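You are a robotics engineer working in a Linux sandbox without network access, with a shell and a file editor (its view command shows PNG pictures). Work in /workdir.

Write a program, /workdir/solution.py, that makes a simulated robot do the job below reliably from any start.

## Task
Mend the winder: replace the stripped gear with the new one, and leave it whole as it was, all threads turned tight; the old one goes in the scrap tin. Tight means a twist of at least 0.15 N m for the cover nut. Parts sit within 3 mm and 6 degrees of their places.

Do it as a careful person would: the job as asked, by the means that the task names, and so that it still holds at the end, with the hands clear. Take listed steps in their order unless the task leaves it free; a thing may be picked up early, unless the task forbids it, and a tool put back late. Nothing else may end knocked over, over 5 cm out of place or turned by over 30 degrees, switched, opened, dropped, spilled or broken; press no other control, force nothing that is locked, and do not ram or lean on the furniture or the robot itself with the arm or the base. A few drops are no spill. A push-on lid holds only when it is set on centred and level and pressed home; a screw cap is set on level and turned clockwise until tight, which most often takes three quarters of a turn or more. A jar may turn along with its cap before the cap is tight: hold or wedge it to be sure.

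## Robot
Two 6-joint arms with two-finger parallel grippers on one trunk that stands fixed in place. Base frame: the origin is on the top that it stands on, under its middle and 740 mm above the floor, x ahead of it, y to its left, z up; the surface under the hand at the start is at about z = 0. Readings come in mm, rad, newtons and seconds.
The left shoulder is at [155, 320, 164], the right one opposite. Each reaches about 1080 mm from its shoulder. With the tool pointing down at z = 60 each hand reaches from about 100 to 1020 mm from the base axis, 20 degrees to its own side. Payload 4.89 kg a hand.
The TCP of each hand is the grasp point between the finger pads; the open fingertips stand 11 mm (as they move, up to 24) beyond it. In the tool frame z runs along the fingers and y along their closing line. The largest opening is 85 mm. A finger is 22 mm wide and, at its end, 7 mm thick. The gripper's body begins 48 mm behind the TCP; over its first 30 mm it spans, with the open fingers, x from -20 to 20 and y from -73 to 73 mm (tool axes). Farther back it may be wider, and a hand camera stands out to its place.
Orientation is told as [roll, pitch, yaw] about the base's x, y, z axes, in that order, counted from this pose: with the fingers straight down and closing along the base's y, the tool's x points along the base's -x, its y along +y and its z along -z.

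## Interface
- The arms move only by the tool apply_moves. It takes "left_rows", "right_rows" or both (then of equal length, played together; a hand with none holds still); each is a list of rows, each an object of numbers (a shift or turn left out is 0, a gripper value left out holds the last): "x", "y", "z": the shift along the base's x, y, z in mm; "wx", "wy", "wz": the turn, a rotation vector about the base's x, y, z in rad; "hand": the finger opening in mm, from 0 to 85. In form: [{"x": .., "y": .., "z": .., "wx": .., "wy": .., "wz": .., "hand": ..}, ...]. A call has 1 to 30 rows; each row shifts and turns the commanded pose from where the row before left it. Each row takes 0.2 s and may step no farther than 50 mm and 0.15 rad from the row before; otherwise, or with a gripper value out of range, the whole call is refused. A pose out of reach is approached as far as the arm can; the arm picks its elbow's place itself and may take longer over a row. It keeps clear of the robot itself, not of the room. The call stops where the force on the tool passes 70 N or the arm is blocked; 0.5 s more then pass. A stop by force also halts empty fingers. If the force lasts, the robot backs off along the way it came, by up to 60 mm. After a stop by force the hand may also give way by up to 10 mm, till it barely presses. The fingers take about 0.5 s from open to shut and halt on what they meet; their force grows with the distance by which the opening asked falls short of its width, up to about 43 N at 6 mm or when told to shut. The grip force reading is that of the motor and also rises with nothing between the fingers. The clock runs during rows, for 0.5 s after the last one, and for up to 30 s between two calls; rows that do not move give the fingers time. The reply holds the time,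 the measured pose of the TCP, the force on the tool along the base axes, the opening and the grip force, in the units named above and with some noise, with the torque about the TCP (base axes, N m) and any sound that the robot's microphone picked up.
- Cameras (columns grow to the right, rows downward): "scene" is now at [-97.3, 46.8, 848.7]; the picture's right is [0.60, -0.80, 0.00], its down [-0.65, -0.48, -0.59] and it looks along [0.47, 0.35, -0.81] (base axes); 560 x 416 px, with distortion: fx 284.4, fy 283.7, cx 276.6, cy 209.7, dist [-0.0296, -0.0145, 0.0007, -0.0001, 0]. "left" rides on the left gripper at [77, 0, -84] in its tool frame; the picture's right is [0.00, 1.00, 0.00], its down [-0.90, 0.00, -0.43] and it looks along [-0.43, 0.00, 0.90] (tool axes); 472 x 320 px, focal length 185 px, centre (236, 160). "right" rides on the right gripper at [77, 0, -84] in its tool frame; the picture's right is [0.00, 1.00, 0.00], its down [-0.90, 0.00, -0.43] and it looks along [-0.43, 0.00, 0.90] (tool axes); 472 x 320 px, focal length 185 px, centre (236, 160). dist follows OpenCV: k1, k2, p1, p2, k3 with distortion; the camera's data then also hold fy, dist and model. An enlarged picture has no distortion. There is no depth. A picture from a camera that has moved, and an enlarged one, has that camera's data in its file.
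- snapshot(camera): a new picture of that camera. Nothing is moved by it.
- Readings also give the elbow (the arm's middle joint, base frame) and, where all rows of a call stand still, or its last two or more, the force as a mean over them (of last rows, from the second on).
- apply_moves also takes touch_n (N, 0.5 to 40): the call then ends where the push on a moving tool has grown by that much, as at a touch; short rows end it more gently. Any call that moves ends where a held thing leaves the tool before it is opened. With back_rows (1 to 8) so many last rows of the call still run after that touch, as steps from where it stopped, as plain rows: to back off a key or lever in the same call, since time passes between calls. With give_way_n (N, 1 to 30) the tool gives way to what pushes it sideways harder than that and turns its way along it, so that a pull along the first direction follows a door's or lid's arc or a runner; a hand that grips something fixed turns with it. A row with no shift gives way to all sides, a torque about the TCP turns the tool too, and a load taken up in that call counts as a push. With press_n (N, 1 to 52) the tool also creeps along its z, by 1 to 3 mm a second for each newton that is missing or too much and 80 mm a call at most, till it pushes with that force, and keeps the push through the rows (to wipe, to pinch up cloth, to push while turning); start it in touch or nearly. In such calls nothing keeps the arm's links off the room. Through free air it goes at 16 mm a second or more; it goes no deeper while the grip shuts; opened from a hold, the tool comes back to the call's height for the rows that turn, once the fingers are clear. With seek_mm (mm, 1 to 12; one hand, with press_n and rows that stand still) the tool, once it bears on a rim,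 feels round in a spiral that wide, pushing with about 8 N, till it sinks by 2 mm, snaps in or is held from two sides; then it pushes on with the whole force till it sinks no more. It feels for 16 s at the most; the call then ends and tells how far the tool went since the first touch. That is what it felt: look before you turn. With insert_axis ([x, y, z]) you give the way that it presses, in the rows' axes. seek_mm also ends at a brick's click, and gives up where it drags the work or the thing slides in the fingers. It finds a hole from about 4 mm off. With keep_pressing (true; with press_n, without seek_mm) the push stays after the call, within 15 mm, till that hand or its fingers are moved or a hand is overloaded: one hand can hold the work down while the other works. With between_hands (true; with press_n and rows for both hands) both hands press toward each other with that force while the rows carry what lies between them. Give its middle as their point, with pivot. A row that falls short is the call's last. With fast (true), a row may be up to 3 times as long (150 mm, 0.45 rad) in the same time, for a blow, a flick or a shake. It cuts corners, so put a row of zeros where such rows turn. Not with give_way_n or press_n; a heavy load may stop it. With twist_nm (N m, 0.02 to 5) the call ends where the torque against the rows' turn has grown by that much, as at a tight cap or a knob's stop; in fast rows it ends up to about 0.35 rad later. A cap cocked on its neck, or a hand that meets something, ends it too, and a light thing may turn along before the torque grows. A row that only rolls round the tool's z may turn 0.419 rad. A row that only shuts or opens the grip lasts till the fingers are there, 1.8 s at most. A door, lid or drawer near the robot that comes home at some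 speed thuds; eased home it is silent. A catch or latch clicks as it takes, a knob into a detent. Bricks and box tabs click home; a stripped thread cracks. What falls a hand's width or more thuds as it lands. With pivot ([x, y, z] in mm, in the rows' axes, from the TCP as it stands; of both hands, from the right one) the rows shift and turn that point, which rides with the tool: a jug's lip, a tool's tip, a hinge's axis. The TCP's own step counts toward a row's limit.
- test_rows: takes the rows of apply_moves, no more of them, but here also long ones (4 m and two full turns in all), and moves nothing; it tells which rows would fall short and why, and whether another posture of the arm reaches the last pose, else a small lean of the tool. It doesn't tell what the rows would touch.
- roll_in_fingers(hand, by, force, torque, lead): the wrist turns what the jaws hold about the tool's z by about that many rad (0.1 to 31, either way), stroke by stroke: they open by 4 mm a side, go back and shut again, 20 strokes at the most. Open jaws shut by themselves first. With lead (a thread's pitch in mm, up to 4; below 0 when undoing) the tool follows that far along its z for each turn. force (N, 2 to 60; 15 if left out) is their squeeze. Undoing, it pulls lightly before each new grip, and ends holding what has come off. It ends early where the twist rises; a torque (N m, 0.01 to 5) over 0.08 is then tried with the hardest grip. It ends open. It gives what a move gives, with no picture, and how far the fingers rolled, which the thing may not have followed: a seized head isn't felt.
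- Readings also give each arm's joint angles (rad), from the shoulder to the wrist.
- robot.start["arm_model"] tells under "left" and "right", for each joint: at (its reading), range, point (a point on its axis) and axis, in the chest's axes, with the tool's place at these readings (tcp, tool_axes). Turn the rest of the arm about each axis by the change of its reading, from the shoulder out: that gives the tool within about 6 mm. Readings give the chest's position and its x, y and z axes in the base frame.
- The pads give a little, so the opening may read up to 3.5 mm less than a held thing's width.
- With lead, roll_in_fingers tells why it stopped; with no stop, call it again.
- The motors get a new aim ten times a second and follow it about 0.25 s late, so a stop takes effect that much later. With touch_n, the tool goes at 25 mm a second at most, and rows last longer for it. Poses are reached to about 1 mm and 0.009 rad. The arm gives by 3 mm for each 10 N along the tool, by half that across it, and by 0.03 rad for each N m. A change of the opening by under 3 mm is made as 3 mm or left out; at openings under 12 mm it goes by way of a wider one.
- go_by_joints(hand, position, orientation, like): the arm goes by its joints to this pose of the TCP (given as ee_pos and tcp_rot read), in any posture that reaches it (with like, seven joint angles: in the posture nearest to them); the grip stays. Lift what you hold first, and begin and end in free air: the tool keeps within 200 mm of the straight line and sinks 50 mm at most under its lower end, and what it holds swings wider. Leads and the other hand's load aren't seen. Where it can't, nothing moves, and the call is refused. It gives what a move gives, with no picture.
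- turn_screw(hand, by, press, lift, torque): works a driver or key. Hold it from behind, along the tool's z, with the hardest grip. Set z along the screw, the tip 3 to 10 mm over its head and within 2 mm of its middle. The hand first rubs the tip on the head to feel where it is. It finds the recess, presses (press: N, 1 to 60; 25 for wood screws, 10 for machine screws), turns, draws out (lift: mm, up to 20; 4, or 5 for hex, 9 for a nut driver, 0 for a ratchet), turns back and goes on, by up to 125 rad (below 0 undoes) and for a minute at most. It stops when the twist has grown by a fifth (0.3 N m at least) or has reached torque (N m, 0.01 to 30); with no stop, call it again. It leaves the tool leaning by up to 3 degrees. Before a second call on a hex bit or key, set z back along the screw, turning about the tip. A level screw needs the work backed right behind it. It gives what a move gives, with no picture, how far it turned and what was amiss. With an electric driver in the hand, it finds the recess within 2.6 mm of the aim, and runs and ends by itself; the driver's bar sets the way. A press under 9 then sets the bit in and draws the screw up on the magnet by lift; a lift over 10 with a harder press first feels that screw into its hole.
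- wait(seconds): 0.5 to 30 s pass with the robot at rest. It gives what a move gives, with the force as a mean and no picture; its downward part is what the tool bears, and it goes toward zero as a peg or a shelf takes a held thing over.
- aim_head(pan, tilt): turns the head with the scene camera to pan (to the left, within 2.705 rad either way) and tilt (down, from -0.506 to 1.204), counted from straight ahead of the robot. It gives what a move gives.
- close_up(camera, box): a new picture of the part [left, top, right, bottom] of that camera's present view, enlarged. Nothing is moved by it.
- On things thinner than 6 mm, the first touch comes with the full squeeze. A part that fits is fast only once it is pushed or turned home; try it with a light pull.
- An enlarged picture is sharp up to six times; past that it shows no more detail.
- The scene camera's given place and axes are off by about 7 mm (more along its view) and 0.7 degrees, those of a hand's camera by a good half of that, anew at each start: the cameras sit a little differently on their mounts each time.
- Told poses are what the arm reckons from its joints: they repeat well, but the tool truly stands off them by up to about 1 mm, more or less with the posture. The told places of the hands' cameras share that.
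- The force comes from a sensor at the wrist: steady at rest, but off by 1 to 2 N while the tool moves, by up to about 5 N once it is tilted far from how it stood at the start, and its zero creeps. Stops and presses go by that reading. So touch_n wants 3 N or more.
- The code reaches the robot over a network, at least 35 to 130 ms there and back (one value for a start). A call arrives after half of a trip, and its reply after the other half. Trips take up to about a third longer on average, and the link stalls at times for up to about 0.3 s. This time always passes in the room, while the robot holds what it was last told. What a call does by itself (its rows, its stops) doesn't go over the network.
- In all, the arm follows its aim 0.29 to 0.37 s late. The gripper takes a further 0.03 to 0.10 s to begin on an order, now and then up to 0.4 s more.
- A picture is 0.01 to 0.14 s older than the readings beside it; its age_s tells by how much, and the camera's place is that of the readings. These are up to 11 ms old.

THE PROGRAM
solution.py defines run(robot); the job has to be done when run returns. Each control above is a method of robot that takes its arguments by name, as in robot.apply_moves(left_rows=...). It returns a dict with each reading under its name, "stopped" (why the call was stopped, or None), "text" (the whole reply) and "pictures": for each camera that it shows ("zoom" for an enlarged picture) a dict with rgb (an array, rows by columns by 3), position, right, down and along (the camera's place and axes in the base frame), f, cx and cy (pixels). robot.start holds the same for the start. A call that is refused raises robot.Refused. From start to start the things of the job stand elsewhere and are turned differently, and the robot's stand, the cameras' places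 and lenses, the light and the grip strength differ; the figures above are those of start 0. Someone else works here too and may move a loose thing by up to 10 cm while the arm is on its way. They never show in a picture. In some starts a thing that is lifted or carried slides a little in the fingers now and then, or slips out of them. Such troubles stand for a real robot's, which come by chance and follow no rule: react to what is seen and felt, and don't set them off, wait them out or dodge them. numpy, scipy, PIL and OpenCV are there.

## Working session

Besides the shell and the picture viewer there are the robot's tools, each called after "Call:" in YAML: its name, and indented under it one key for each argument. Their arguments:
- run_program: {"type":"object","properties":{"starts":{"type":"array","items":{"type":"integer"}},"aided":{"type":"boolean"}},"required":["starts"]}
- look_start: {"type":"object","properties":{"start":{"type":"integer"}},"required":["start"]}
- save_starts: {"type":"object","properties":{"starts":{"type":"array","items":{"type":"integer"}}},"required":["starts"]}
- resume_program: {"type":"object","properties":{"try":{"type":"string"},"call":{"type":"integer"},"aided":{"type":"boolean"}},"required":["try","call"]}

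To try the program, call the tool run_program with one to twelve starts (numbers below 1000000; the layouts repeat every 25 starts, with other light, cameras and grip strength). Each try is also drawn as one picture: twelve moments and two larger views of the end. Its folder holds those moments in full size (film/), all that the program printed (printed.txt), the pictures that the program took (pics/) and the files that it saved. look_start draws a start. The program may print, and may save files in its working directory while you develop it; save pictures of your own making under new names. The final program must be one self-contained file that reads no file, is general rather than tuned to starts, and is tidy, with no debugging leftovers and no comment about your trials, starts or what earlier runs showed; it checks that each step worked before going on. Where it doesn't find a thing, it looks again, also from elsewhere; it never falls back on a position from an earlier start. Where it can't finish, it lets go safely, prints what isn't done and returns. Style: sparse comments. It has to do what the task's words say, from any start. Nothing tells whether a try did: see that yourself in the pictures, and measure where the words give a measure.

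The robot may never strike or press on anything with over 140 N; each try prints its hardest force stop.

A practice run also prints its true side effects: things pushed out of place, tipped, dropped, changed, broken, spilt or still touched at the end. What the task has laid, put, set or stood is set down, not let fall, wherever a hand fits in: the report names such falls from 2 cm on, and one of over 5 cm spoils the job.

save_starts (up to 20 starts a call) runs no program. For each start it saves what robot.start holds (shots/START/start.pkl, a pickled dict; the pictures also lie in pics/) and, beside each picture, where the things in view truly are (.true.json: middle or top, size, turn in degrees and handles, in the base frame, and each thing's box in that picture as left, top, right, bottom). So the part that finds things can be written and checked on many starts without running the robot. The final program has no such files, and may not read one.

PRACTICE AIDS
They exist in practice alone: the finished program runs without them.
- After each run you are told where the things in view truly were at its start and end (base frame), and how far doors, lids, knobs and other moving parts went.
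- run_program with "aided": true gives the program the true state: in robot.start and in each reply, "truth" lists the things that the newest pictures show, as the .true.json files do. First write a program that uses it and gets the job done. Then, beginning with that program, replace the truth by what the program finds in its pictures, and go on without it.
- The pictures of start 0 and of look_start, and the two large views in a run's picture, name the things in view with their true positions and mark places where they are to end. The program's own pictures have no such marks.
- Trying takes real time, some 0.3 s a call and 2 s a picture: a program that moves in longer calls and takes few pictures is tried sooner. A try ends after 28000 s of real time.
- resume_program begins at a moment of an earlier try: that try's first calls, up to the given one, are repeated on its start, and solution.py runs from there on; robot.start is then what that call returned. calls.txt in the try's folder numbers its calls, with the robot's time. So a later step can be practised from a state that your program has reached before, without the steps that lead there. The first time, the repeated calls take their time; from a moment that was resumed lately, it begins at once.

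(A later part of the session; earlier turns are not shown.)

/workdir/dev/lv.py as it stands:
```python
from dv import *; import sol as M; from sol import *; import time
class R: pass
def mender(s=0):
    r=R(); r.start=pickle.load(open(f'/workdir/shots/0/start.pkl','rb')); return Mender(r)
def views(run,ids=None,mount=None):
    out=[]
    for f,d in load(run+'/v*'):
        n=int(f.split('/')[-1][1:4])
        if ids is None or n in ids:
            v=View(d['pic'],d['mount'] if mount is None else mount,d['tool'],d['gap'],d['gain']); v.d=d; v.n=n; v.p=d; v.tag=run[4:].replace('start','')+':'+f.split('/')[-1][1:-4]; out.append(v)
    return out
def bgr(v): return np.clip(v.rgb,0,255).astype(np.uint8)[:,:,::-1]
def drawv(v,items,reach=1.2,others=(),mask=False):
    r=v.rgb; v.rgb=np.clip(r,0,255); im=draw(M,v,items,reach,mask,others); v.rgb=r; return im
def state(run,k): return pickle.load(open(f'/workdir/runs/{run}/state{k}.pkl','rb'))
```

```bash
cd /workdir/runs
grep -v " mv \|view\|  test\| > " 015_start2/log.txt | cut -c1-175 | awk '/STEP 10/{n=1} n{c++} c<16'
```

```text
   3.2 c1 STEP 0 survey real 8
   5.4 c4     < find winder True at [261. 249.   0.] y0 t0 ERR [ 1.1 -0.5  0.5] true y0 t0 [(0.98, 0.72), (0.97, 0.72), (0.87, 0.72)] 
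  16.0 c16     < find new gear True at [389.1 175.3   0. ] y0 t0 ERR [ 2.1 -0.7  0. ] true y5 t0 [(0.82, 1.0), (0.68, 1.0), (0.58, 0.98)] 
  16.0 c16     < find scrap tin True at [355.3 492.2   0. ] y-120 t0 ERR [ 0.3 -0.8  0. ] true y-31 t0 [(0.98, 1.0), (0.8, 1.0), (0.78, 1.0)] 
  16.0 c16 mount [-0.36  0.24  0.64] [-2.54 -2.54 -2.22] gain [1.01 1.03 1.04] [(0.34, 0.53)]
  16.0 c16     winder at [260.3 249.9   0. ] y-0 t0 ERR [0.3 0.4 0.5] true y0 t0
  16.0 c16     new gear at [389.1 175.3   0. ] y0 t0 ERR [ 2.1 -0.7  0. ] true y5 t0
  16.0 c16     scrap tin at [355.3 492.2   0. ] y-120 t0 ERR [ 0.3 -0.8  0. ] true y-31 t0
  16.0 c16 STEP 1 clear_away real 54
  20.7 c19     < sight core True at [260.4 290.   52. ] y-0 t0 ERR [0.4 0.  0. ] true y0 t0 [(1.0, 0.67)] 
  21.8 c21     < sight core True at [260.4 290.   52. ] y-0 t0 ERR [ 0.4 -0.   0. ] true y0 t0 [(1.0, 0.67)] 
  23.1 c22   < line_up core  at [260.4 290.   52. ] y-0 t0 ERR [ 0.4 -0.   0. ] true y0 t0  
  28.4 c24   < close_on core  at [260.4 290.   52. ] y-0 t0 ERR [ 0.4 -0.   0. ] true y0 t0  
  46.2 c36   < pull_core     
  47.5 c37   < take core  at [260.7 290.5  75.9] y-0 t0 ERR [ 0.6  0.5 23.9] true y0 t0  
  47.5 c38     < check_hold core True at [260.5 290.3  77.1] y-0 t0 ERR [-0.6  0.3  1.1] true y0 t1 [(0.88, 0.53), (0.85, 0.53), (0.85, 0.53)] d [ 0.15 -0.17  1.2 ] [-0.  0. -
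  55.6 c44     < sight core True at [261.1 -30.6   0. ] y-0 t0 ERR [ 0.1 -0.6  0. ] true y0 t0 [(0.93, 0.67)] 
  55.6 c44   < park core  at [261.1 -30.6   0. ] y-0 t0 ERR [ 0.1 -0.6  0. ] true y0 t0  
  55.6 c44 STEP 2 clear_away real 306
  61.4 c47     < sight nut True at [314.2 249.7  48. ] y0 t0 ERR [ 0.2 -0.3 -0. ] true y0 t0 [(0.82, 1.0)] 
  63.6 c50     < sight nut True at [314.2 249.7  48. ] y-0 t0 ERR [ 0.2 -0.3 -0. ] true y0 t0 [(0.88, 1.0)] 
  64.7 c51   < line_up nut  at [314.2 249.7  48. ] y-0 t0 ERR [ 0.2 -0.3 -0. ] true y0 t0  
  64.7 c53   < sweep  [np.float64(-2.90433), np.float64(2.9043300000000003)]   
  72.0 c56   < close_on nut  at [314.2 249.7  48. ] y-0 t0 ERR [ 0.2 -0.3 -0. ] true y0 t0  
 124.2 c71   < unscrew nut  at [314.1 249.6  59.8] y176 t0 ERR [ 0.  -0.5 11.8] true y0 t0  
 125.4 c72   < take nut  at [313.9 249.6  67.5] y176 t0 ERR [-0.2 -0.5 19.5] true y0 t0  
 125.4 c73     < check_hold nut True at [313.7 250.2  67.4] y-167 t0 ERR [-0.3  0.2 -0.6] true y193 t0 [(0.67, 0.57), (0.67, 0.57), (0.66, 0.57)] d [ 0.35 -0.56 -0.09] [ 0.  -
 132.9 c79     < sight nut True at [381.1 250.2   0. ] y-167 t0 ERR [0.1 0.2 0. ] true y193 t0 [(0.71, 1.0)] 
 132.9 c79   < park nut  at [381.1 250.2   0. ] y-167 t0 ERR [0.1 0.2 0. ] true y193 t0  
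 132.9 c79 STEP 3 clear_away real 700
 136.1 c82     < sight nut True at [206.4 249.5  48. ] y-0 t0 ERR [ 0.4 -0.5  0. ] true y0 t0 [(0.89, 1.0)] 
 137.2 c84     < sight nut True at [206.3 249.4  48. ] y-0 t0 ERR [ 0.3 -0.6  0. ] true y0 t0 [(0.86, 1.0)] 
 138.3 c85   < line_up nut  at [206.3 249.4  48. ] y-0 t0 ERR [ 0.3 -0.6  0. ] true y0 t0  
 138.3 c101   < sweep  [np.float64(0.6956700000000002), np.float64(2.9043300000000003)]   
 145.3 c104   < close_on nut  at [206.3 249.4  48. ] y-0 t0 ERR [ 0.3 -0.6  0. ] true y0 t0  
 225.6 c140   < unscrew nut  at [206.  249.4  59.2] y171 t0 ERR [ 0.  -0.5 11.2] true y0 t0  
 226.7 c141   < take nut  at [206.1 249.4  67.2] y171 t0 ERR [ 0.1 -0.6 19.2] true y0 t0  
 226.7 c142     < check_hold nut True at [205.9 249.7  67.6] y165 t0 ERR [-0.  -0.3  0.6] true y93 t0 [(0.65, 0.55), (0.63, 0.58), (0.63, 0.57)] d [ 0.28 -0.2   0.35] [-0.  -0
 234.5 c148     < sight nut True at [141.4  49.5   0. ] y120 t0 ERR [ 0.4 -0.5  0. ] true y49 t0 [(0.78, 1.0)] 
 234.5 c148   < park nut  at [141.4  49.5   0. ] y120 t0 ERR [ 0.4 -0.5  0. ] true y49 t0  
 234.5 c148 STEP 4 clear_away real 1154
 237.4 c151     < sight cover True at [260.  248.2  43. ] y-0 t0 ERR [ 0.  -2.4  0.5] true y0 t1 [(0.86, 0.87)] 
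 239.7 c154     < sight cover True at [260.2 247.9  43. ] y-0 t0 ERR [ 0.3 -2.7  0.5] true y0 t1 [(0.85, 0.86)] 
 240.8 c155   < line_up cover  at [260.2 247.9  43. ] y-0 t0 ERR [ 0.3 -2.7  0.5] true y0 t1  
 244.3 c157   < close_on cover  at [260.2 247.9  43. ] y-0 t0 ERR [ 0.3 -2.7  0.5] true y0 t1  
 246.8 c158   < take cover  at [259.7 247.5  76.5] y-0 t0 ERR [-0.3 -3.1 34. ] true y0 t1  
 246.8 c159     < check_hold cover True at [259.6 249.9  76.5] y-0 t1 ERR [-0.4 -0.5 -0.3] true y0 t1 [(0.95, 0.78), (0.95, 0.78), (0.71, 0.79)] d [ 2.47  0.12 -0.05] [ 0.   0
 254.8 c165     < sight cover True at [421.6 -90.7  -0. ] y-0 t0 ERR [-0.3 -0.3 -0.5] true y0 t0 [(1.0, 0.87)] 
 254.8 c165   < park cover  at [421.6 -90.7  -0. ] y-0 t0 ERR [-0.3 -0.3 -0.5] true y0 t0  
 254.8 c165 STEP 5 scrap real 1211
 258.4 c168     < sight stripped gear False at [260.3 249.9  20. ] y-0 t0 ERR [ 0.3 -0.1  0. ] true y0 t0 [(0.59, 0.92)] 
 260.3 c171     < sight winder True at [260.  249.8  -0. ] y-0 t0 ERR [0.  0.3 0.5] true y0 t0 [(0.98, 0.55)] 
 260.3 c172     < sight stripped gear True at [260.2 249.7  20. ] y-0 t0 ERR [ 0.2 -0.3 -0. ] true y0 t0 [(0.7, 1.0)] 
 260.3 c172   < locate stripped gear  at [260.2 249.7  20. ] y-0 t0 ERR [ 0.2 -0.3 -0. ] true y0 t0  
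 262.3 c175     < sight stripped gear False at [260.2 249.7  20. ] y-0 t0 ERR [ 0.2 -0.3 -0. ] true y0 t0 [(0.57, 0.91)] 
 264.2 c178     < sight winder True at [260.1 249.9   0. ] y-0 t0 ERR [0.1 0.4 0.5] true y0 t0 [(0.98, 0.56)] 
 264.2 c179     < sight stripped gear True at [260.2 249.8  20. ] y-0 t0 ERR [ 0.2 -0.2 -0. ] true y0 t0 [(0.71, 1.0)] 
 264.2 c179   < locate stripped gear  at [260.2 249.8  20. ] y-0 t0 ERR [ 0.2 -0.2 -0. ] true y0 t0  
 266.2 c182     < sight stripped gear False at [260.2 249.8  20. ] y-0 t0 ERR [ 0.2 -0.2 -0. ] true y0 t0 [(0.59, 0.92)] 
 268.0 c185     < sight winder True at [260.  249.7  -0. ] y0 t0 ERR [-0.   0.2  0.5] true y0 t0 [(0.98, 0.56)] 
 268.0 c186     < sight stripped gear True at [260.2 249.6  20. ] y0 t0 ERR [ 0.2 -0.4 -0. ] true y0 t0 [(0.71, 1.0)] 
 268.0 c186   < locate stripped gear  at [260.2 249.6  20. ] y0 t0 ERR [ 0.2 -0.4 -0. ] true y0 t0  
 270.0 c189     < sight stripped gear True at [260.1 249.5  20. ] y0 t0 ERR [ 0.1 -0.5 -0. ] true y0 t0 [(0.61, 0.92)] 
 271.1 c191     < sight stripped gear True at [260.2 249.5  20. ] y0 t0 ERR [ 0.2 -0.5 -0. ] true y0 t0 [(0.61, 0.91)] 
 272.2 c192   < line_up stripped gear  at [260.2 249.5  20. ] y0 t0 ERR [ 0.2 -0.5 -0. ] true y0 t0  
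 275.3 c194   < close_on stripped gear  at [260.2 249.5  20. ] y0 t0 ERR [ 0.2 -0.5 -0. ] true y0 t0  
 277.6 c195   < take stripped gear  at [260.5 249.3  50.9] y0 t0 ERR [ 0.4 -0.7 30.9] true y0 t0  
 277.6 c196     < check_hold stripped gear True at [260.4 248.2  52.8] y0 t0 ERR [ 0.4 -1.8  1.8] true y0 t0 [(0.73, 0.78), (0.63, 0.79), (0.62, 0.79)] d [-1.04  0.02  1.92] [
 281.3 c199     < sight scrap tin True at [351.7 494.4  -0. ] y-121 t0 ERR [-3.3  1.4 -0. ] true y-31 t0 [(0.92, 0.82)] 
 282.6 c201     < sight scrap tin True at [351.7 494.4  -0. ] y-121 t0 ERR [-3.3  1.4 -0. ] true y-31 t0 [(0.89, 0.82)] 
 289.3 c205 STEP 6 lay_in real 1318
 291.8 c208     < sight new gear True at [387.8 175.5  -0. ] y0 t0 ERR [ 0.8 -0.5 -0. ] true y5 t0 [(0.71, 0.91)] 
 294.1 c211     < sight new gear True at [388.2 175.3   0. ] y0 t0 ERR [ 1.2 -0.7  0. ] true y5 t0 [(0.74, 0.93)] 
 295.2 c212   < line_up new gear  at [388.2 175.3   0. ] y0 t0 ERR [ 1.2 -0.7  0. ] true y5 t0  
 298.5 c214   < close_on new gear  at [388.2 175.3   0. ] y0 t0 ERR [ 1.2 -0.7  0. ] true y5 t0  
 300.2 c215   < take new gear  at [387.9 175.9  19.9] y0 t0 ERR [ 0.9 -0.1 19.9] true y5 t0  
 303.2 c218     < sight winder True at [260.2 249.8  -0. ] y-0 t0 ERR [0.2 0.3 0.5] true y0 t0 [(0.96, 0.44)] 
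 303.2 c219     < check_hold new gear True at [259.2 248.6  51.7] y-45 t0 ERR [ 0.2 -1.4  1.7] true y-39 t0 [(0.6, 0.78), (0.57, 0.78), (0.57, 0.78)] d [-0.61  0.04  1.68] [-0
 303.2 c219   < bring new gear  at [259.2 248.6  51.7] y-45 t0 ERR [ 0.2 -1.4  1.7] true y-39 t0  
 325.8 c238   < offer new gear  at [259.6 248.5  21.6] y-45 t0 ERR [  0.6  -1.5 -28.4] true y-39 t0  
 328.1 c241     < sight new gear True at [259.9 249.5  20. ] y-45 t0 ERR [-0.1 -0.5 -0. ] true y-38 t0 [(0.74, 0.89)] 
 328.1 c241 STEP 7 lay_in real 1486
 331.2 c244     < sight cover True at [421.7 -90.8  -0. ] y-0 t0 ERR [-0.2 -0.4 -0.5] true y0 t0 [(1.0, 0.86)] 
 332.3 c246     < sight cover True at [421.7 -90.8  -0. ] y-0 t0 ERR [-0.2 -0.4 -0.5] true y0 t0 [(1.0, 0.85)] 
 333.4 c247   < line_up cover  at [421.7 -90.8  -0. ] y-0 t0 ERR [-0.2 -0.4 -0.5] true y0 t0  
 336.7 c249   < close_on cover  at [421.7 -90.8  -0. ] y-0 t0 ERR [-0.2 -0.4 -0.5] true y0 t0  
 338.5 c250   < take cover  at [421.7 -90.4  20.2] y-0 t0 ERR [-0.2 -0.  19.7] true y0 t0  
 341.8 c253     < sight winder True at [260.1 250.    0. ] y-0 t0 ERR [0.1 0.5 0.5] true y0 t0 [(0.91, 0.4)] 
 341.8 c254     < check_hold cover True at [259.  250.   76.4] y-0 t0 ERR [ 0.1 -0.6 -0.2] true y0 t0 [(0.95, 0.79), (0.95, 0.79), (0.7, 0.81)] d [ 0.28  0.11 -0.42] [ 0.  -0.
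 341.8 c254   < bring cover  at [259.  250.   76.4] y-0 t0 ERR [ 0.1 -0.6 -0.2] true y0 t0  
 348.0 c258   < offer cover  at [260.7 250.1  42.9] y-0 t0 ERR [  1.8  -0.5 -33.7] true y0 t0  
 350.5 c261     < sight cover True at [260.8 248.3  43. ] y-0 t0 ERR [-0.1 -2.3  0.5] true y0 t1 [(0.81, 0.87)] 
 350.5 c261 STEP 8 screw_on real 1552
 353.3 c264     < sight nut True at [141.5  49.3   0. ] y120 t0 ERR [ 0.5 -0.7  0. ] true y49 t0 [(0.79, 1.0)] 
 354.4 c266     < sight nut True at [141.5  49.3   0. ] y120 t0 ERR [ 0.5 -0.7  0. ] true y49 t0 [(0.79, 1.0)] 
 355.4 c267   < line_up nut  at [141.5  49.3   0. ] y120 t0 ERR [ 0.5 -0.7  0. ] true y49 t0  
 358.8 c269   < close_on nut  at [141.5  49.3   0. ] y120 t0 ERR [ 0.5 -0.7  0. ] true y49 t0  
 360.5 c270   < take nut  at [141.1  49.2  20.2] y120 t0 ERR [ 0.1 -0.8 20.2] true y49 t0  
 363.2 c273     < sight winder True at [259.8 249.9   0. ] y-0 t0 ERR [-0.2  0.4  0.5] true y0 t0 [(0.91, 0.42)] 
 363.2 c274     < check_hold nut True at [206.  249.6  69.1] y117 t0 ERR [ 0.  -1.4  1.1] true y45 t0 [(0.81, 0.56), (0.81, 0.55), (0.81, 0.55)] d [-0.75  0.01  1.65] [-0.   0
 363.2 c274   < bring nut  at [206.  249.6  69.1] y117 t0 ERR [ 0.  -1.4  1.1] true y45 t0  
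 363.2 c290   < sweep  [np.float64(0.6956700000000002), np.float64(2.9043300000000003)]   
 376.2 c299   < offer nut  at [206.4 249.9  55.2] y-175 t0 ERR [  0.4  -1.1 -12.8] true y45 t0  
 482.3 c356   < tighten     
 484.8 c359     < sight nut True at [205.7 249.8  48. ] y68 t0 ERR [ 0.7 -0.2  0. ] true y-4 t0 [(0.91, 1.0)] 
 484.8 c359 STEP 9 screw_on real 2189
 487.4 c362     < sight nut False at [381.1 250.2   0. ] y-167 t0 ERR [-12.9 -60.8   0. ] true y189 t0 [(0.0, 1.0)] 
 489.2 c365     < find nut True at [394.5 310.8   0. ] y-167 t0 ERR [ 0.5 -0.2  0. ] true y189 t0 [(0.86, 1.0), (0.49, 1.0), (0.4, 1.0)] 
 489.2 c365   < locate nut  at [394.5 310.8   0. ] y-167 t0 ERR [ 0.5 -0.2  0. ] true y189 t0  
 491.6 c368     < sight nut True at [394.9 311.    0. ] y-171 t0 ERR [ 0.9 -0.   0. ] true y189 t0 [(0.74, 1.0)] 
 492.6 c370     < sight nut True at [394.9 311.    0. ] y-171 t0 ERR [0.9 0.  0. ] true y189 t0 [(0.74, 1.0)] 
 493.7 c371   < line_up nut  at [394.9 311.    0. ] y-171 t0 ERR [0.9 0.  0. ] true y189 t0  
 497.0 c373   < close_on nut  at [394.9 311.    0. ] y-171 t0 ERR [0.9 0.  0. ] true y189 t0  
 498.8 c374   < take nut  at [394.5 310.8  19.6] y-171 t0 ERR [ 0.5 -0.2 19.6] true y189 t0  
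 501.4 c377     < sight winder True at [259.9 250.    0. ] y0 t0 ERR [ 0.9 -0.5  0.5] true y0 t0 [(0.95, 0.41)] 
 501.4 c378     < check_hold nut True at [313.5 248.5  68.7] y160 t0 ERR [ 0.5 -1.6  1.7] true y160 t0 [(0.78, 0.57), (0.78, 0.57), (0.77, 0.61)] d [-1.03  0.08  1.51] [-0.  -
 501.4 c378   < bring nut  at [313.5 248.5  68.7] y160 t0 ERR [ 0.5 -1.6  1.7] true y160 t0  
 501.4 c380   < sweep  [np.float64(-2.9043300000000007), np.float64(2.9043300000000003)]   
 505.9 c383   < offer nut  at [314.5 249.7  56.1] y-132 t0 ERR [  1.5  -0.4 -10.9] true y160 t0  
 568.5 c407   < tighten     
 571.0 c410     < sight nut True at [313.5 250.2  48. ] y27 t0 ERR [ 0.5  0.2 -0. ] true y135 t0 [(0.88, 1.0)] 
 571.0 c410 STEP 10 push_core_on real 2701
 577.4 c413     < sight core True at [261.3 -30.6   0. ] y-0 t0 ERR [ 0.3 -0.6  0. ] true y0 t0 [(0.92, 0.67)] 
 579.6 c416     < sight core True at [261.  -30.8   0. ] y-0 t0 ERR [ 0.  -0.8  0. ] true y0 t0 [(0.97, 0.67)] 
 581.9 c418   < line_up core  at [261.  -30.8   0. ] y-0 t0 ERR [ 0.  -0.8  0. ] true y0 t0  
 586.8 c420   < close_on core  at [261.  -30.8   0. ] y-0 t0 ERR [ 0.  -0.8  0. ] true y0 t0  
 588.5 c421   < take core  at [261.2 -30.9  19.7] y-0 t0 ERR [ 0.2 -0.9 19.7] true y0 t0  
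 591.7 c424     < sight winder True at [259.7 250.4   0. ] y0 t0 ERR [ 0.8 -0.1  0.5] true y0 t0 [(0.95, 0.2)] 
 591.7 c425     < check_hold core True at [259.5 289.9  76.9] y-0 t0 ERR [ 0.5 -0.2  0.9] true y0 t0 [(0.83, 0.51), (0.81, 0.52), (0.81, 0.52)] d [-0.33  0.04  0.39] [0.  0.2 
 591.7 c425   < bring core  at [259.5 289.9  76.9] y-0 t0 ERR [ 0.5 -0.2  0.9] true y0 t0  
 595.1 c427   < offer core  at [259.5 290.3  53.8] y-0 t0 ERR [  0.5   0.3 -22.2] true y0 t0  
 606.5 c433 SNAG the left arm did not get where it was sent
 610.4 c435   < regroup     
 611.6 c438     < sight core True at [258.9 289.5  50. ] y-0 t0 ERR [ 0.1 -0.5 -2. ] true y0 t0 [(1.0, 0.66)] 
 613.9 c441     < sight core True at [258.9 289.5  50. ] y-0 t0 ERR [ 0.1 -0.6 -2. ] true y0 t0 [(1.0, 0.67)] 
 615.0 c442   < line_up core  at [258.9 289.5  50. ] y-0 t0 ERR [ 0.1 -0.6 -2. ] true y0 t0  
```

```bash
cd /workdir/runs && awk '/> offer/{n=1} n{print} /< offer/{n=0}' 015_start2/log.txt | head -48 | cut -c1-150 | sed 's/the force on.*//' ; awk '/c426/{n=1} n{print} /c436/{exit}' 015_start2/log.txt | cut -c1-330
```

```text
 303.2 c219   > offer new gear
 304.7 c220       mv l 2  p [261.2, 251.5, 79.4] [-0.002, 0.003, 1.573] F [0.1, 0.3, 0.5] Mz 0.0 g 19.2  
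 305.8 c221       mv l 2  p [260.5, 250.6, 79.1] [-0.002, 0.003, 1.573] F [-0.1, 0.4, 0.4] Mz 0.0 g 19.2  
 307.0 c222       mv l 2  p [259.8, 251.5, 80.3] [-0.002, 0.003, 1.573] F [0.1, -0.1, 0.1] Mz 0.01 g 19.2  
 308.3 c223       mv l 8 {'touch_n': 4.0} p [259.5, 251.0, 75.5] [-0.002, 0.003, 1.573] F [0.3, -0.1, 0.2] Mz 0.0 g 19.2  row 3 (left hand): the force
 309.2 c224       mv l 1  p [259.8, 251.1, 78.8] [-0.002, 0.003, 1.573] F [0.1, 0.4, 0.0] Mz -0.02 g 19.2  
 310.4 c225       mv l 2  p [260.4, 251.4, 77.5] [-0.002, 0.003, 1.573] F [-0.4, 0.1, 0.0] Mz 0.0 g 19.2  
 311.5 c226       mv l 2  p [261.8, 251.3, 78.5] [-0.002, 0.003, 1.573] F [0.0, 0.5, -0.6] Mz 0.0 g 19.2  
 312.7 c227       mv l 2  p [260.9, 250.6, 78.1] [-0.002, 0.003, 1.573] F [0.0, 0.3, 0.0] Mz -0.01 g 19.2  
 313.8 c228       mv l 7 {'touch_n': 4.0} p [260.8, 250.6, 75.6] [0.0, 0.005, 1.573] F [-1.4, -0.8, 0.5] Mz -0.01 g 19.2  row 3 (left hand): the force
 314.8 c229       mv l 1  p [261.0, 250.6, 78.3] [-0.002, 0.003, 1.573] F [0.0, 0.1, -0.4] Mz 0.0 g 19.2  
 315.9 c230       mv l 2  p [260.5, 251.5, 78.4] [-0.002, 0.003, 1.573] F [0.4, 0.0, -0.2] Mz -0.01 g 19.2  
 317.1 c231       mv l 2  p [260.0, 252.3, 78.1] [-0.002, 0.003, 1.573] F [0.3, 0.4, -0.3] Mz 0.0 g 19.2  
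 318.2 c232       mv l 2  p [260.0, 252.3, 78.1] [-0.002, 0.003, 1.573] F [0.1, 0.4, -0.2] Mz 0.0 g 19.2  
 319.4 c233       mv l 7 {'touch_n': 4.0} p [260.0, 251.2, 75.8] [-0.002, 0.003, 1.573] F [-0.2, 0.2, -0.1] Mz 0.0 g 19.2  row 3 (left hand): the forc
 320.3 c234       mv l 1  p [260.1, 251.3, 78.9] [-0.002, 0.003, 1.573] F [-0.2, 0.2, -0.3] Mz -0.01 g 19.2  
 321.4 c235       mv l 2  p [260.0, 251.3, 78.8] [-0.002, 0.003, 1.573] F [-0.1, 0.2, -0.1] Mz -0.01 g 19.2  
 322.6 c236       mv l 2  p [258.5, 252.0, 77.7] [-0.002, 0.003, 1.573] F [0.2, -0.2, -0.3] Mz -0.01 g 19.2  
 323.7 c237       mv l 2  p [259.7, 250.1, 78.7] [-0.002, 0.003, 1.573] F [-0.4, 0.2, 0.0] Mz -0.01 g 19.2  
 325.8 c238       mv l 7 {'touch_n': 4.0} p [259.6, 249.9, 57.3] [-0.002, 0.003, 1.573] F [0.2, 0.2, 1.1] Mz 0.01 g 19.2  row 7 (left hand): the force
 325.8 c238   < offer new gear  at [259.6 248.5  21.6] y-45 t0 ERR [  0.6  -1.5 -28.4] true y-39 t0  
 341.8 c254   > offer cover
 343.3 c255       mv l 2  p [261.2, 242.6, 103.6] [0.002, 0.0, 1.566] F [-0.4, 0.5, -0.3] Mz 0.02 g 12.0  
 344.4 c256       mv l 2  p [260.4, 243.4, 103.3] [0.002, 0.0, 1.566] F [-0.5, 0.5, -0.4] Mz 0.02 g 12.0  
 345.6 c257       mv l 2  p [260.4, 243.4, 103.3] [0.002, 0.0, 1.566] F [-0.1, 0.4, -0.2] Mz 0.02 g 12.0  
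 348.0 c258       mv l 8 {'touch_n': 4.0} p [260.9, 243.1, 76.6] [0.002, 0.0, 1.566] F [-0.1, -0.6, 0.7] Mz 0.03 g 12.0  row 8 (left hand): the force 
 348.0 c258   < offer cover  at [260.7 250.1  42.9] y-0 t0 ERR [  1.8  -0.5 -33.7] true y0 t0  
 366.9 c291   > offer nut
 368.0 c292       mv l 2  p [204.6, 249.7, 87.1] [0.003, -0.004, 2.739] F [-0.2, 0.6, 0.5] Mz 0.01 g 26.5  
 369.2 c293       mv l 2  p [204.8, 250.8, 88.0] [0.003, -0.004, 2.739] F [-0.6, 0.0, 0.3] Mz 0.0 g 26.5  
 370.4 c294       mv l 3 {'touch_n': 4.0} p [205.2, 250.7, 82.9] [0.003, -0.004, 2.739] F [0.0, 0.7, 0.0] Mz 0.0 g 26.0  row 3 (left hand): the force 
 371.4 c295       mv l 1  p [205.0, 250.8, 86.1] [0.003, -0.004, 2.739] F [-0.3, 0.2, -0.6] Mz 0.0 g 26.0  
 372.6 c296       mv l 2  p [205.1, 250.7, 85.5] [0.003, -0.004, 2.739] F [-0.3, 0.2, -0.3] Mz 0.0 g 26.0  
 373.7 c297       mv l 2  p [206.5, 250.3, 85.1] [0.003, -0.004, 2.739] F [-0.6, 0.0, -0.2] Mz 0.0 g 26.0  
 374.9 c298       mv l 2  p [205.2, 250.8, 85.3] [0.003, -0.004, 2.739] F [-0.5, 0.2, 0.1] Mz -0.01 g 26.0  
 376.2 c299       mv l 3 {'touch_n': 4.0} p [205.3, 250.5, 81.8] [0.003, -0.004, 2.739] F [0.0, 0.3, 1.5] Mz 0.01 g 26.0  row 3 (left hand): the force
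 376.2 c299   < offer nut  at [206.4 249.9  55.2] y-175 t0 ERR [  0.4  -1.1 -12.8] true y45 t0  
 503.5 c381   > offer nut
 504.6 c382       mv l 2  p [313.6, 250.3, 88.4] [-0.003, 0.0, 2.749] F [0.2, 0.1, 0.4] Mz -0.01 g 26.8  
 505.9 c383       mv l 3 {'touch_n': 4.0} p [313.9, 249.9, 82.8] [-0.002, -0.002, 2.749] F [0.4, 0.6, 1.2] Mz -0.01 g 26.8  row 3 (left hand): the for
 505.9 c383   < offer nut  at [314.5 249.7  56.1] y-132 t0 ERR [  1.5  -0.4 -10.9] true y160 t0  
 591.7 c425   > offer core
 593.1 c426       mv l 2  p [259.7, 289.9, 120.3] [-0.005, -0.002, -1.566] F [0.0, 0.4, 0.4] Mz 0.01 g 33.3  
 595.1 c427       mv l 5 {'touch_n': 4.0} p [259.6, 290.0, 104.2] [-0.005, -0.002, -1.566] F [-0.3, -0.2, 1.3] Mz 0.02 g 33.3  row 5 (left hand): the 
 595.1 c427   < offer core  at [259.5 290.3  53.8] y-0 t0 ERR [  0.5   0.3 -22.2] true y0 t0  
 641.5 c461   > offer core
 643.0 c462       mv l 2  p [258.8, 290.2, 120.5] [-0.004, -0.002, -1.571] F [-0.1, 0.6, 0.1] Mz 0.0 g 33.5  
 644.2 c463       mv l 2  p [259.9, 289.6, 119.0] [-0.004, -0.002, -1.571] F [-0.3, 0.8, 0.1] Mz 0.0 g 33.5  
 593.1 c426       mv l 2  p [259.7, 289.9, 120.3] [-0.005, -0.002, -1.566] F [0.0, 0.4, 0.4] Mz 0.01 g 33.3  
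 595.1 c427       mv l 5 {'touch_n': 4.0} p [259.6, 290.0, 104.2] [-0.005, -0.002, -1.566] F [-0.3, -0.2, 1.3] Mz 0.02 g 33.3  row 5 (left hand): the force on the tool changed by as much as w 
 595.1 c427   < offer core  at [259.5 290.3  53.8] y-0 t0 ERR [  0.5   0.3 -22.2] true y0 t0  
 597.1 c428       mv l 6 {'press_n': 15} p [259.9, 289.9, 104.1] [-0.007, 0.0, -1.566] F [-3.7, 0.5, 12.4] Mz 0.01 g 33.3  
 599.0 c429       mv l 6 {'press_n': 30} p [260.0, 290.1, 103.9] [-0.009, -0.002, -1.566] F [-6.9, -1.4, 29.9] Mz 0.01 g 33.3  
 601.0 c430       mv l 6 {'press_n': 42} p [260.0, 289.9, 102.9] [-0.011, -0.002, -1.566] F [-10.2, -1.0, 41.7] Mz 0.01 g 33.3  ['heard: snap']
 602.9 c431       mv l 6 {'press_n': 52} p [260.6, 289.9, 100.4] [-0.009, -0.002, -1.566] F [-12.2, -1.4, 49.0] Mz 0.02 g 33.5  
 604.9 c432       mv l 1  p [260.5, 289.9, 100.4] [-0.011, 0.0, -1.566] F [0.1, 0.1, 0.4] Mz 0.01 g 46.8  
 606.5 c433       mv l 4  p [259.9, 290.3, 146.0] [-0.002, 0.003, -1.566] F [0.0, 0.1, 0.1] Mz -0.02 g 46.8  
 606.5 c433 SNAG the left arm did not get where it was sent
 606.5 c433   > regroup 
 607.6 c434       mv l 1  p [259.9, 290.3, 145.9] [-0.002, 0.003, -1.566] F [0.0, 0.0, 0.3] Mz -0.01 g 56.7  
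 610.4 c435       mv l 10 {'touch_n': 10} p [259.8, 290.0, 185.8] [-0.002, 0.003, -1.566] F [-0.2, 0.3, -0.4] Mz -0.03 g 56.7  
 610.4 c435   < regroup     
 610.4 c435   > bring core
 610.4 c435   > take core
 610.4 c435   > line_up core
 611.6 c437       mv l 2  p [260.3, 290.6, 161.4] [-0.003, -0.002, -1.571] F [-0.3, 0.5, 0.9] Mz 0.02 g 52.8  
 611.6 c438     view 65
 611.6 c438     < sight core True at [258.9 289.5  50. ] y-0 t0 ERR [ 0.1 -0.5 -2. ] true y0 t0 [(1.0, 0.66)] 
 612.9 c439       mv l 2  p [259.8, 289.2, 161.3] [-0.003, -0.002, -1.571] F [0.3, 0.7, 1.0] Mz 0.0 g 52.8  
 613.9 c440       mv l 1  p [259.8, 289.2, 161.3] [-0.003, -0.002, -1.571] F [0.4, 0.6, 0.9] Mz 0.0 g 52.8  
 613.9 c441     view 66
 613.9 c441     < sight core True at [258.9 289.5  50. ] y-0 t0 ERR [ 0.1 -0.6 -2. ] true y0 t0 [(1.0, 0.67)] 
 615.0 c442       mv l 1  p [259.8, 289.2, 161.3] [-0.003, -0.002, -1.571] F [0.4, 0.3, 0.6] Mz 0.0 g 52.8  
 615.0 c442   < line_up core  at [258.9 289.5  50. ] y-0 t0 ERR [ 0.1 -0.6 -2. ] true y0 t0  
 615.0 c442   > close_on core
 619.0 c443       mv l 16 {'touch_n': 5} p [259.3, 289.5, 100.3] [-0.003, -0.002, -1.571] F [-0.3, 0.5, 0.8] Mz 0.01 g 52.8  
 620.8 c444       mv l 1  p [259.2, 289.4, 100.5] [-0.003, -0.002, -1.571] F [0.2, 0.1, 0.4] Mz 0.0 g 33.5  
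 620.8 c444   < close_on core  at [258.9 289.5  50. ] y-0 t0 ERR [ 0.1 -0.6 -2. ] true y0 t0  
 620.8 c444   > pull_core 
 624.4 c446       mv r 13  p [260.6, 168.7, 167.8] [0.719, 0.005, -0.002] F [1.0, -1.9, 2.5] Mz 0.08 g 0.0  
 626.2 c447       mv r 5  p [261.0, 228.5, 100.5] [0.723, -0.002, 0.0] F [0.8, -1.6, 2.5] Mz 0.08 g 0.0  
 628.0 c448       mv r 5 {'touch_n': 5} p [261.0, 228.3, 86.5] [0.723, -0.002, 0.0] F [0.8, -1.0, 3.7] Mz 0.03 g 0.0  row 5 (right hand): the force on the tool changed by as much as  
 629.2 c449       mv r 2  p [261.0, 228.1, 86.4] [0.73, -0.004, 0.0] F [0.0, -2.7, 13.8] Mz 0.05 g 0.0  
 630.3 c450       mv l 2  p [259.1, 289.3, 101.4] [-0.002, -0.004, -1.571] F [1.7, -0.1, -9.2] Mz -0.01 g 33.5  
 631.5 c451       mv l 2  p [259.0, 289.3, 101.4] [0.0, -0.004, -1.571] F [4.9, -0.2, -21.8] Mz -0.01 g 33.5  
 632.6 c452       mv l 2  p [259.4, 289.3, 113.0] [-0.004, -0.002, -1.571] F [-0.9, 0.5, -0.8] Mz -0.02 g 33.5  ['heard: pop']
 633.6 c453       mv r 1  p [260.9, 228.1, 99.9] [0.722, -0.001, 0.0] F [0.3, -1.4, 2.5] Mz 0.0 g 0.0  
 635.1 c454       mv r 4  p [260.3, 169.4, 167.8] [0.722, -0.001, 0.0] F [0.9, -1.6, 2.3] Mz 0.06 g 0.0  
 638.6 c456       mv r 13  p [380.4, -340.1, 339.5] [0.0, -0.001, -0.003] F [0.9, -0.5, -0.4] Mz 0.0 g 0.0  
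 638.6 c456   < pull_core     
 640.2 c457       mv l 4 {'touch_n': 8} p [259.4, 289.1, 126.1] [-0.004, -0.002, -1.571] F [0.0, 0.3, -0.4] Mz -0.01 g 33.5  
 640.2 c457   < take core  at [259.1 289.2  75.6] y-0 t0 ERR [ 0.3 -0.9 23.6] true y0 t0  
 641.5 c459       mv l 2  p [259.6, 290.4, 126.0] [-0.004, -0.002, -1.571] F [-0.5, 0.3, -0.7] Mz -0.01 g 33.5  
 641.5 c460     view 67
 641.5 c460     < sight winder True at [259.7 250.1   0. ] y0 t0 ERR [ 0.8 -0.4  0.5] true y0 t0 [(1.0, 0.2)] 
 641.5 c461     view 68
 641.5 c461     < check_hold core True at [259.5 290.9  76.6] y-0 t0 ERR [-0.3 -1.3 -1.5] true y0 t0 [(0.8, 0.54), (0.8, 0.54), (0.8, 0.54)] d [-0.43  0.17  1.06] [ 0.   0.3 -0. ]
 641.5 c461   < bring core  at [259.5 290.9  76.6] y-0 t0 ERR [-0.3 -1.3 -1.5] true y0 t0  
 641.5 c461   > offer core
 643.0 c462       mv l 2  p [258.8, 290.2, 120.5] [-0.004, -0.002, -1.571] F [-0.1, 0.6, 0.1] Mz 0.0 g 33.5  
 644.2 c463       mv l 2  p [259.9, 289.6, 119.0] [-0.004, -0.002, -1.571] F [-0.3, 0.8, 0.1] Mz 0.0 g 33.5  
 645.3 c464       mv l 2  p [259.9, 289.6, 119.0] [-0.004, -0.002, -1.571] F [-0.1, 0.4, 0.2] Mz 0.0 g 33.5  
 647.2 c465       mv l 5 {'touch_n': 4.0} p [259.1, 289.8, 101.6] [-0.004, -0.004, -1.571] F [-0.5, 0.4, 0.9] Mz 0.01 g 33.5  
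 647.2 c465 SNAG the core did not go onto its place
 647.2 c465   > regroup 
 650.0 c466       mv l 10 {'touch_n': 10} p [259.2, 289.9, 141.4] [-0.002, -0.002, -1.562] F [0.2, 0.5, -0.5] Mz -0.02 g 33.5  
 650.0 c466   < regroup     
 650.0 c466   > bring core
 651.3 c468       mv l 2  p [259.4, 290.2, 124.9] [0.002, -0.01, -1.562] F [-0.2, 0.5, 0.5] Mz 0.0 g 33.5  
 651.3 c469     view 69
 651.3 c469     < sight winder True at [259.3 250.1   0. ] y0 t0 ERR [ 0.3 -0.4  0.5] true y0 t0 [(0.98, 0.2)] 
 651.3 c470     view 70
 651.3 c470     < check_hold core True at [259.6 290.7  76.2] y0 t0 ERR [ 0.5 -0.2 -0.8] true y0 t0 [(0.8, 0.54), (0.8, 0.54), (0.78, 0.54)] d [-0.37  0.01  0.78] [-0.  -0.1  0. ]
 651.3 c470   < bring core  at [259.6 290.7  76.2] y0 t0 ERR [ 0.5 -0.2 -0.8] true y0 t0  
 651.3 c470   > offer core
 652.8 c471       mv l 2  p [259.5, 289.4, 119.2] [0.002, -0.01, -1.562] F [-0.3, 0.2, 0.4] Mz 0.01 g 33.5  
 654.5 c472       mv l 5 {'touch_n': 4.0} p [259.5, 289.4, 101.8] [0.002, -0.008, -1.562] F [-0.1, 0.6, 1.5] Mz 0.0 g 33.5  
 654.5 c472 SNAG the core did not go onto its place
 654.5 c472   > regroup 
 657.3 c473       mv l 10 {'touch_n': 10} p [259.1, 288.9, 141.6] [0.002, -0.01, -1.562] F [-0.3, 0.2, -0.9] Mz -0.01 g 33.5  
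 657.3 c473   < regroup     
 657.3 c473   > bring core
 658.6 c475       mv l 2  p [258.8, 288.9, 124.2] [0.005, -0.005, -1.569] F [-0.3, 0.4, 0.1] Mz 0.0 g 33.5  
 658.6 c476     view 71
 658.6 c476     < sight winder True at [259.4 250.    0. ] y0 t0 ERR [ 0.4 -0.5  0.5] true y0 t0 [(0.98, 0.2)] 
 658.6 c477     view 72
 658.6 c477     < check_hold core True at [259.1 289.7  75.4] y0 t0 ERR [-0.  -0.3 -0.6] true y0 t0 [(0.78, 0.54), (0.78, 0.54), (0.78, 0.54)] d [-0.06  0.02 -0.11] [-0.  -0.1 -0. ]
 658.6 c477   < bring core  at [259.1 289.7  75.4] y0 t0 ERR [-0.  -0.3 -0.6] true y0 t0  
 658.6 c477   > offer core
 660.1 c478       mv l 2  p [259.7, 289.7, 119.1] [0.005, -0.005, -1.569] F [-0.3, 0.5, 0.4] Mz 0.01 g 33.5  
 661.2 c479       mv l 2  p [259.6, 289.7, 119.1] [0.005, -0.005, -1.569] F [-0.1, 0.6, 0.4] Mz 0.01 g 33.5  
 662.4 c480       mv l 2  p [258.7, 289.2, 118.0] [0.005, -0.005, -1.569] F [-0.4, 0.4, 0.3] Mz 0.0 g 33.5  
 664.4 c481       mv l 5 {'touch_n': 4.0} p [259.0, 289.0, 101.8] [0.005, -0.005, -1.569] F [0.0, 0.4, 1.1] Mz 0.01 g 33.5  row 5 (left hand): the force on the tool changed by as much as w 
 664.4 c481   < offer core  at [259.3 289.8  53. ] y0 t0 ERR [  0.2  -0.2 -23. ] true y0 t0  
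 666.4 c482       mv l 6 {'press_n': 15} p [259.5, 289.0, 101.6] [0.002, -0.004, -1.569] F [-3.0, 0.7, 15.0] Mz 0.01 g 33.5  
 668.3 c483       mv l 6 {'press_n': 30} p [259.4, 288.8, 100.3] [0.0, -0.002, -1.569] F [-5.8, 3.4, 27.5] Mz 0.01 g 33.5  ['heard: snap']
 670.2 c484       mv l 6 {'press_n': 42} p [259.8, 289.0, 100.3] [-0.002, -0.002, -1.569] F [-10.7, 2.0, 41.2] Mz 0.03 g 33.5  
 672.2 c485       mv l 6 {'press_n': 52} p [259.9, 288.7, 97.4] [0.003, 0.0, -1.569] F [-11.8, 3.3, 48.1] Mz 0.02 g 33.5  
 674.2 c486       mv l 1  p [259.8, 288.7, 97.4] [0.002, 0.0, -1.569] F [-0.2, 0.7, 0.7] Mz 0.0 g 47.3  
 675.8 c487       mv l 4  p [258.8, 288.1, 142.7] [0.002, 0.0, -1.569] F [-0.1, 0.6, -0.4] Mz -0.02 g 47.3  
 675.8 c487 SNAG the left arm did not get where it was sent
 675.8 c487   > regroup 
 676.9 c488       mv l 1  p [258.8, 288.2, 142.7] [0.007, -0.007, -1.569] F [0.1, 0.7, 0.2] Mz -0.03 g 57.2  
 679.8 c489       mv l 10 {'touch_n': 10} p [258.8, 288.2, 183.2] [0.007, -0.007, -1.569] F [-0.1, 0.6, -0.2] Mz -0.02 g 57.2  
 679.8 c489   < regroup     
 679.8 c489   > bring core
 679.8 c489   > take core
 679.8 c489   > line_up core
 681.0 c491       mv l 2  p [259.8, 290.2, 160.0] [-0.002, 0.005, -1.569] F [-0.8, 0.3, 0.9] Mz -0.01 g 53.3  
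 681.0 c492     view 73
 681.0 c492     < sight core True at [259.9 289.3  48.6] y0 t0 ERR [ 0.8 -0.8 -3.4] true y0 t0 [(0.71, 0.66)] 
 682.3 c493       mv l 2  p [260.6, 288.8, 160.0] [-0.002, 0.005, -1.569] F [-0.1, 0.5, 0.9] Mz -0.01 g 53.3  
 683.2 c494       mv l 1  p [260.5, 288.8, 160.0] [-0.002, 0.005, -1.569] F [-0.3, 0.4, 1.0] Mz 0.0 g 53.3  
 683.2 c495     view 74
 683.2 c495     < sight core True at [259.7 289.3  48.6] y0 t0 ERR [ 0.6 -0.9 -3.4] true y0 t0 [(0.73, 0.66)] 
 684.5 c496       mv l 2  p [259.5, 288.4, 159.8] [-0.002, 0.005, -1.569] F [-0.5, 0.7, 0.4] Mz -0.01 g 53.3  
 685.5 c497       mv l 1  p [259.6, 288.4, 159.8] [-0.002, 0.005, -1.569] F [-0.4, 0.8, 0.6] Mz 0.0 g 53.3  
 685.5 c497   < line_up core  at [259.7 289.3  48.6] y0 t0 ERR [ 0.6 -0.9 -3.4] true y0 t0  
 685.5 c497   > close_on core
 689.2 c498       mv l 15 {'touch_n': 5} p [259.9, 289.4, 99.6] [-0.002, 0.005, -1.569] F [0.1, 0.3, 0.7] Mz 0.01 g 53.3  
 691.0 c499       mv l 1  p [260.1, 289.4, 99.9] [0.0, 0.005, -1.569] F [-0.4, 0.1, 0.5] Mz -0.01 g 33.5  
 691.0 c499   < close_on core  at [259.7 289.3  48.6] y0 t0 ERR [ 0.6 -0.9 -3.4] true y0 t0  
 691.0 c499   > pull_core 
 694.5 c501       mv r 13  p [260.3, 168.8, 167.6] [0.719, 0.0, -0.007] F [0.9, -2.1, 2.7] Mz 0.07 g 0.0  
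 696.0 c502       mv r 4  p [260.0, 227.7, 100.3] [0.719, 0.0, -0.007] F [0.9, -2.1, 2.8] Mz 0.08 g 0.0  
 697.9 c503       mv r 5 {'touch_n': 5} p [260.1, 227.6, 86.7] [0.721, 0.0, -0.007] F [1.3, -1.0, 3.6] Mz 0.1 g 0.0  row 5 (right hand): the force on the tool changed by as much as  
 699.1 c504       mv r 2  p [260.1, 227.5, 86.5] [0.728, -0.002, -0.005] F [0.2, -2.8, 13.5] Mz 0.08 g 0.0  
 700.2 c505       mv l 2  p [259.6, 289.2, 100.9] [0.003, 0.005, -1.569] F [1.0, 0.1, -8.9] Mz 0.0 g 33.5  
 701.4 c506       mv l 2  p [259.2, 289.2, 100.9] [0.009, 0.005, -1.569] F [3.0, -0.3, -21.5] Mz 0.0 g 33.5  
 702.6 c507       mv l 2  p [260.3, 289.1, 112.2] [0.0, 0.005, -1.569] F [-0.1, 0.6, -0.8] Mz -0.02 g 33.5  ['heard: pop']
 703.5 c508       mv r 1  p [260.2, 227.6, 99.8] [0.719, 0.0, -0.007] F [0.7, -1.6, 2.5] Mz 0.05 g 0.0  
 705.1 c509       mv r 4  p [260.2, 169.3, 167.8] [0.723, 0.0, 0.0] F [0.9, -1.4, 2.6] Mz 0.06 g 0.0  
 708.6 c511       mv r 13  p [379.8, -339.4, 339.3] [0.002, 0.004, -0.002] F [0.7, -0.8, 0.0] Mz 0.02 g 0.0  
 708.6 c511   < pull_core     
 710.1 c512       mv l 4 {'touch_n': 8} p [260.1, 289.2, 127.0] [0.0, 0.005, -1.569] F [-0.2, 0.0, -0.4] Mz -0.02 g 33.5  
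 710.1 c512   < take core  at [259.7 289.1  75.7] y0 t0 ERR [ 0.6 -1.1 23.7] true y0 t0  
 711.4 c514       mv l 2  p [260.0, 290.2, 127.6] [0.0, 0.005, -1.569] F [-0.4, 0.0, -0.3] Mz -0.02 g 33.5  
 711.4 c515     view 75
 711.4 c515     < sight winder True at [259.5 250.3   0. ] y0 t0 ERR [ 0.5 -0.2  0.5] true y0 t0 [(0.97, 0.2)] 
 711.4 c516     view 76
 711.4 c516     < check_hold core True at [259.7 290.5  77.9] y0 t1 ERR [-0.4 -1.  -2.1] true y0 t1 [(0.69, 0.53), (0.69, 0.53), (0.69, 0.53)] d [-0.4   0.08  1.57] [0.  0.4 0. ]
 711.4 c516   < bring core  at [259.7 290.5  77.9] y0 t1 ERR [-0.4 -1.  -2.1] true y0 t1  
 711.4 c516   > offer core
 712.9 c517       mv l 2  p [259.3, 290.9, 119.6] [0.0, 0.005, -1.569] F [0.3, 0.5, 0.0] Mz 0.01 g 33.5  
 714.0 c518       mv l 2  p [260.8, 290.4, 119.5] [0.0, 0.005, -1.569] F [-0.6, 0.5, 0.0] Mz 0.0 g 33.5  
 715.1 c519       mv l 2  p [259.4, 290.7, 120.3] [0.0, 0.005, -1.569] F [-0.2, 0.4, -0.6] Mz -0.01 g 33.5  
 716.9 c520       mv l 5 {'touch_n': 4.0} p [259.6, 290.6, 101.7] [0.0, 0.004, -1.569] F [-0.3, -0.3, 0.5] Mz 0.01 g 33.5  
 716.9 c520 SNAG the core did not go onto its place
 716.9 c520   > regroup 
 719.6 c521       mv l 10 {'touch_n': 10} p [259.1, 290.6, 142.2] [0.0, 0.005, -1.569] F [0.1, 0.6, -0.6] Mz -0.02 g 33.5  
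 719.6 c521   < regroup     
 719.6 c521   > bring core
 720.9 c523       mv l 2  p [259.4, 290.7, 125.8] [-0.003, -0.007, -1.569] F [0.0, 0.3, 0.2] Mz 0.0 g 33.5  
 720.9 c524     view 77
 720.9 c524     < sight winder True at [259.6 250.    0. ] y0 t0 ERR [ 0.6 -0.5  0.5] true y0 t0 [(0.95, 0.2)] 
 720.9 c525     view 78
 720.9 c525     < check_hold core True at [258.9 290.9  78.2] y0 t0 ERR [-1.1 -1.   0.2] true y0 t2 [(0.74, 0.52), (0.72, 0.52), (0.7, 0.52)] d [-0.57 -0.05  2.11] [-0.  0. -0.]
 720.9 c525   < bring core  at [258.9 290.9  78.2] y0 t0 ERR [-1.1 -1.   0.2] true y0 t2  
 720.9 c525   > offer core
 722.5 c526       mv l 2  p [259.8, 289.9, 117.3] [-0.003, -0.007, -1.569] F [-0.1, 0.7, 0.5] Mz 0.0 g 33.5  
 724.5 c527       mv l 5 {'touch_n': 4.0} p [260.6, 290.3, 101.3] [-0.003, -0.007, -1.569] F [-0.8, 0.8, 1.3] Mz 0.0 g 33.5  row 5 (left hand): the force on the tool changed by as much as w 
 724.5 c527   < offer core  at [260.1 290.5  53.7] y0 t0 ERR [  0.1  -1.4 -24.3] true y0 t2  
 726.4 c528       mv l 6 {'press_n': 15} p [260.8, 290.0, 101.1] [-0.005, -0.005, -1.569] F [-4.1, 1.1, 15.4] Mz 0.0 g 33.5  
 728.4 c529       mv l 6 {'press_n': 30} p [260.8, 289.5, 100.6] [-0.005, -0.003, -1.569] F [-6.4, 1.7, 28.6] Mz 0.0 g 33.5  
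 730.3 c530       mv l 6 {'press_n': 42} p [261.0, 289.4, 99.9] [-0.01, -0.004, -1.571] F [-11.1, 1.9, 41.9] Mz -0.01 g 33.5  ['heard: snap']
 732.2 c531       mv l 6 {'press_n': 52} p [261.0, 289.4, 95.0] [-0.01, -0.005, -1.569] F [-14.2, 0.7, 46.7] Mz 0.0 g 34.1  
 734.2 c532       mv l 1  p [260.9, 289.4, 95.1] [-0.012, -0.004, -1.569] F [0.0, 0.4, 0.4] Mz 0.0 g 47.3  
 735.8 c533       mv l 4  p [260.3, 289.3, 141.4] [0.0, -0.007, -1.569] F [0.1, 0.9, -0.2] Mz -0.02 g 47.3  
```

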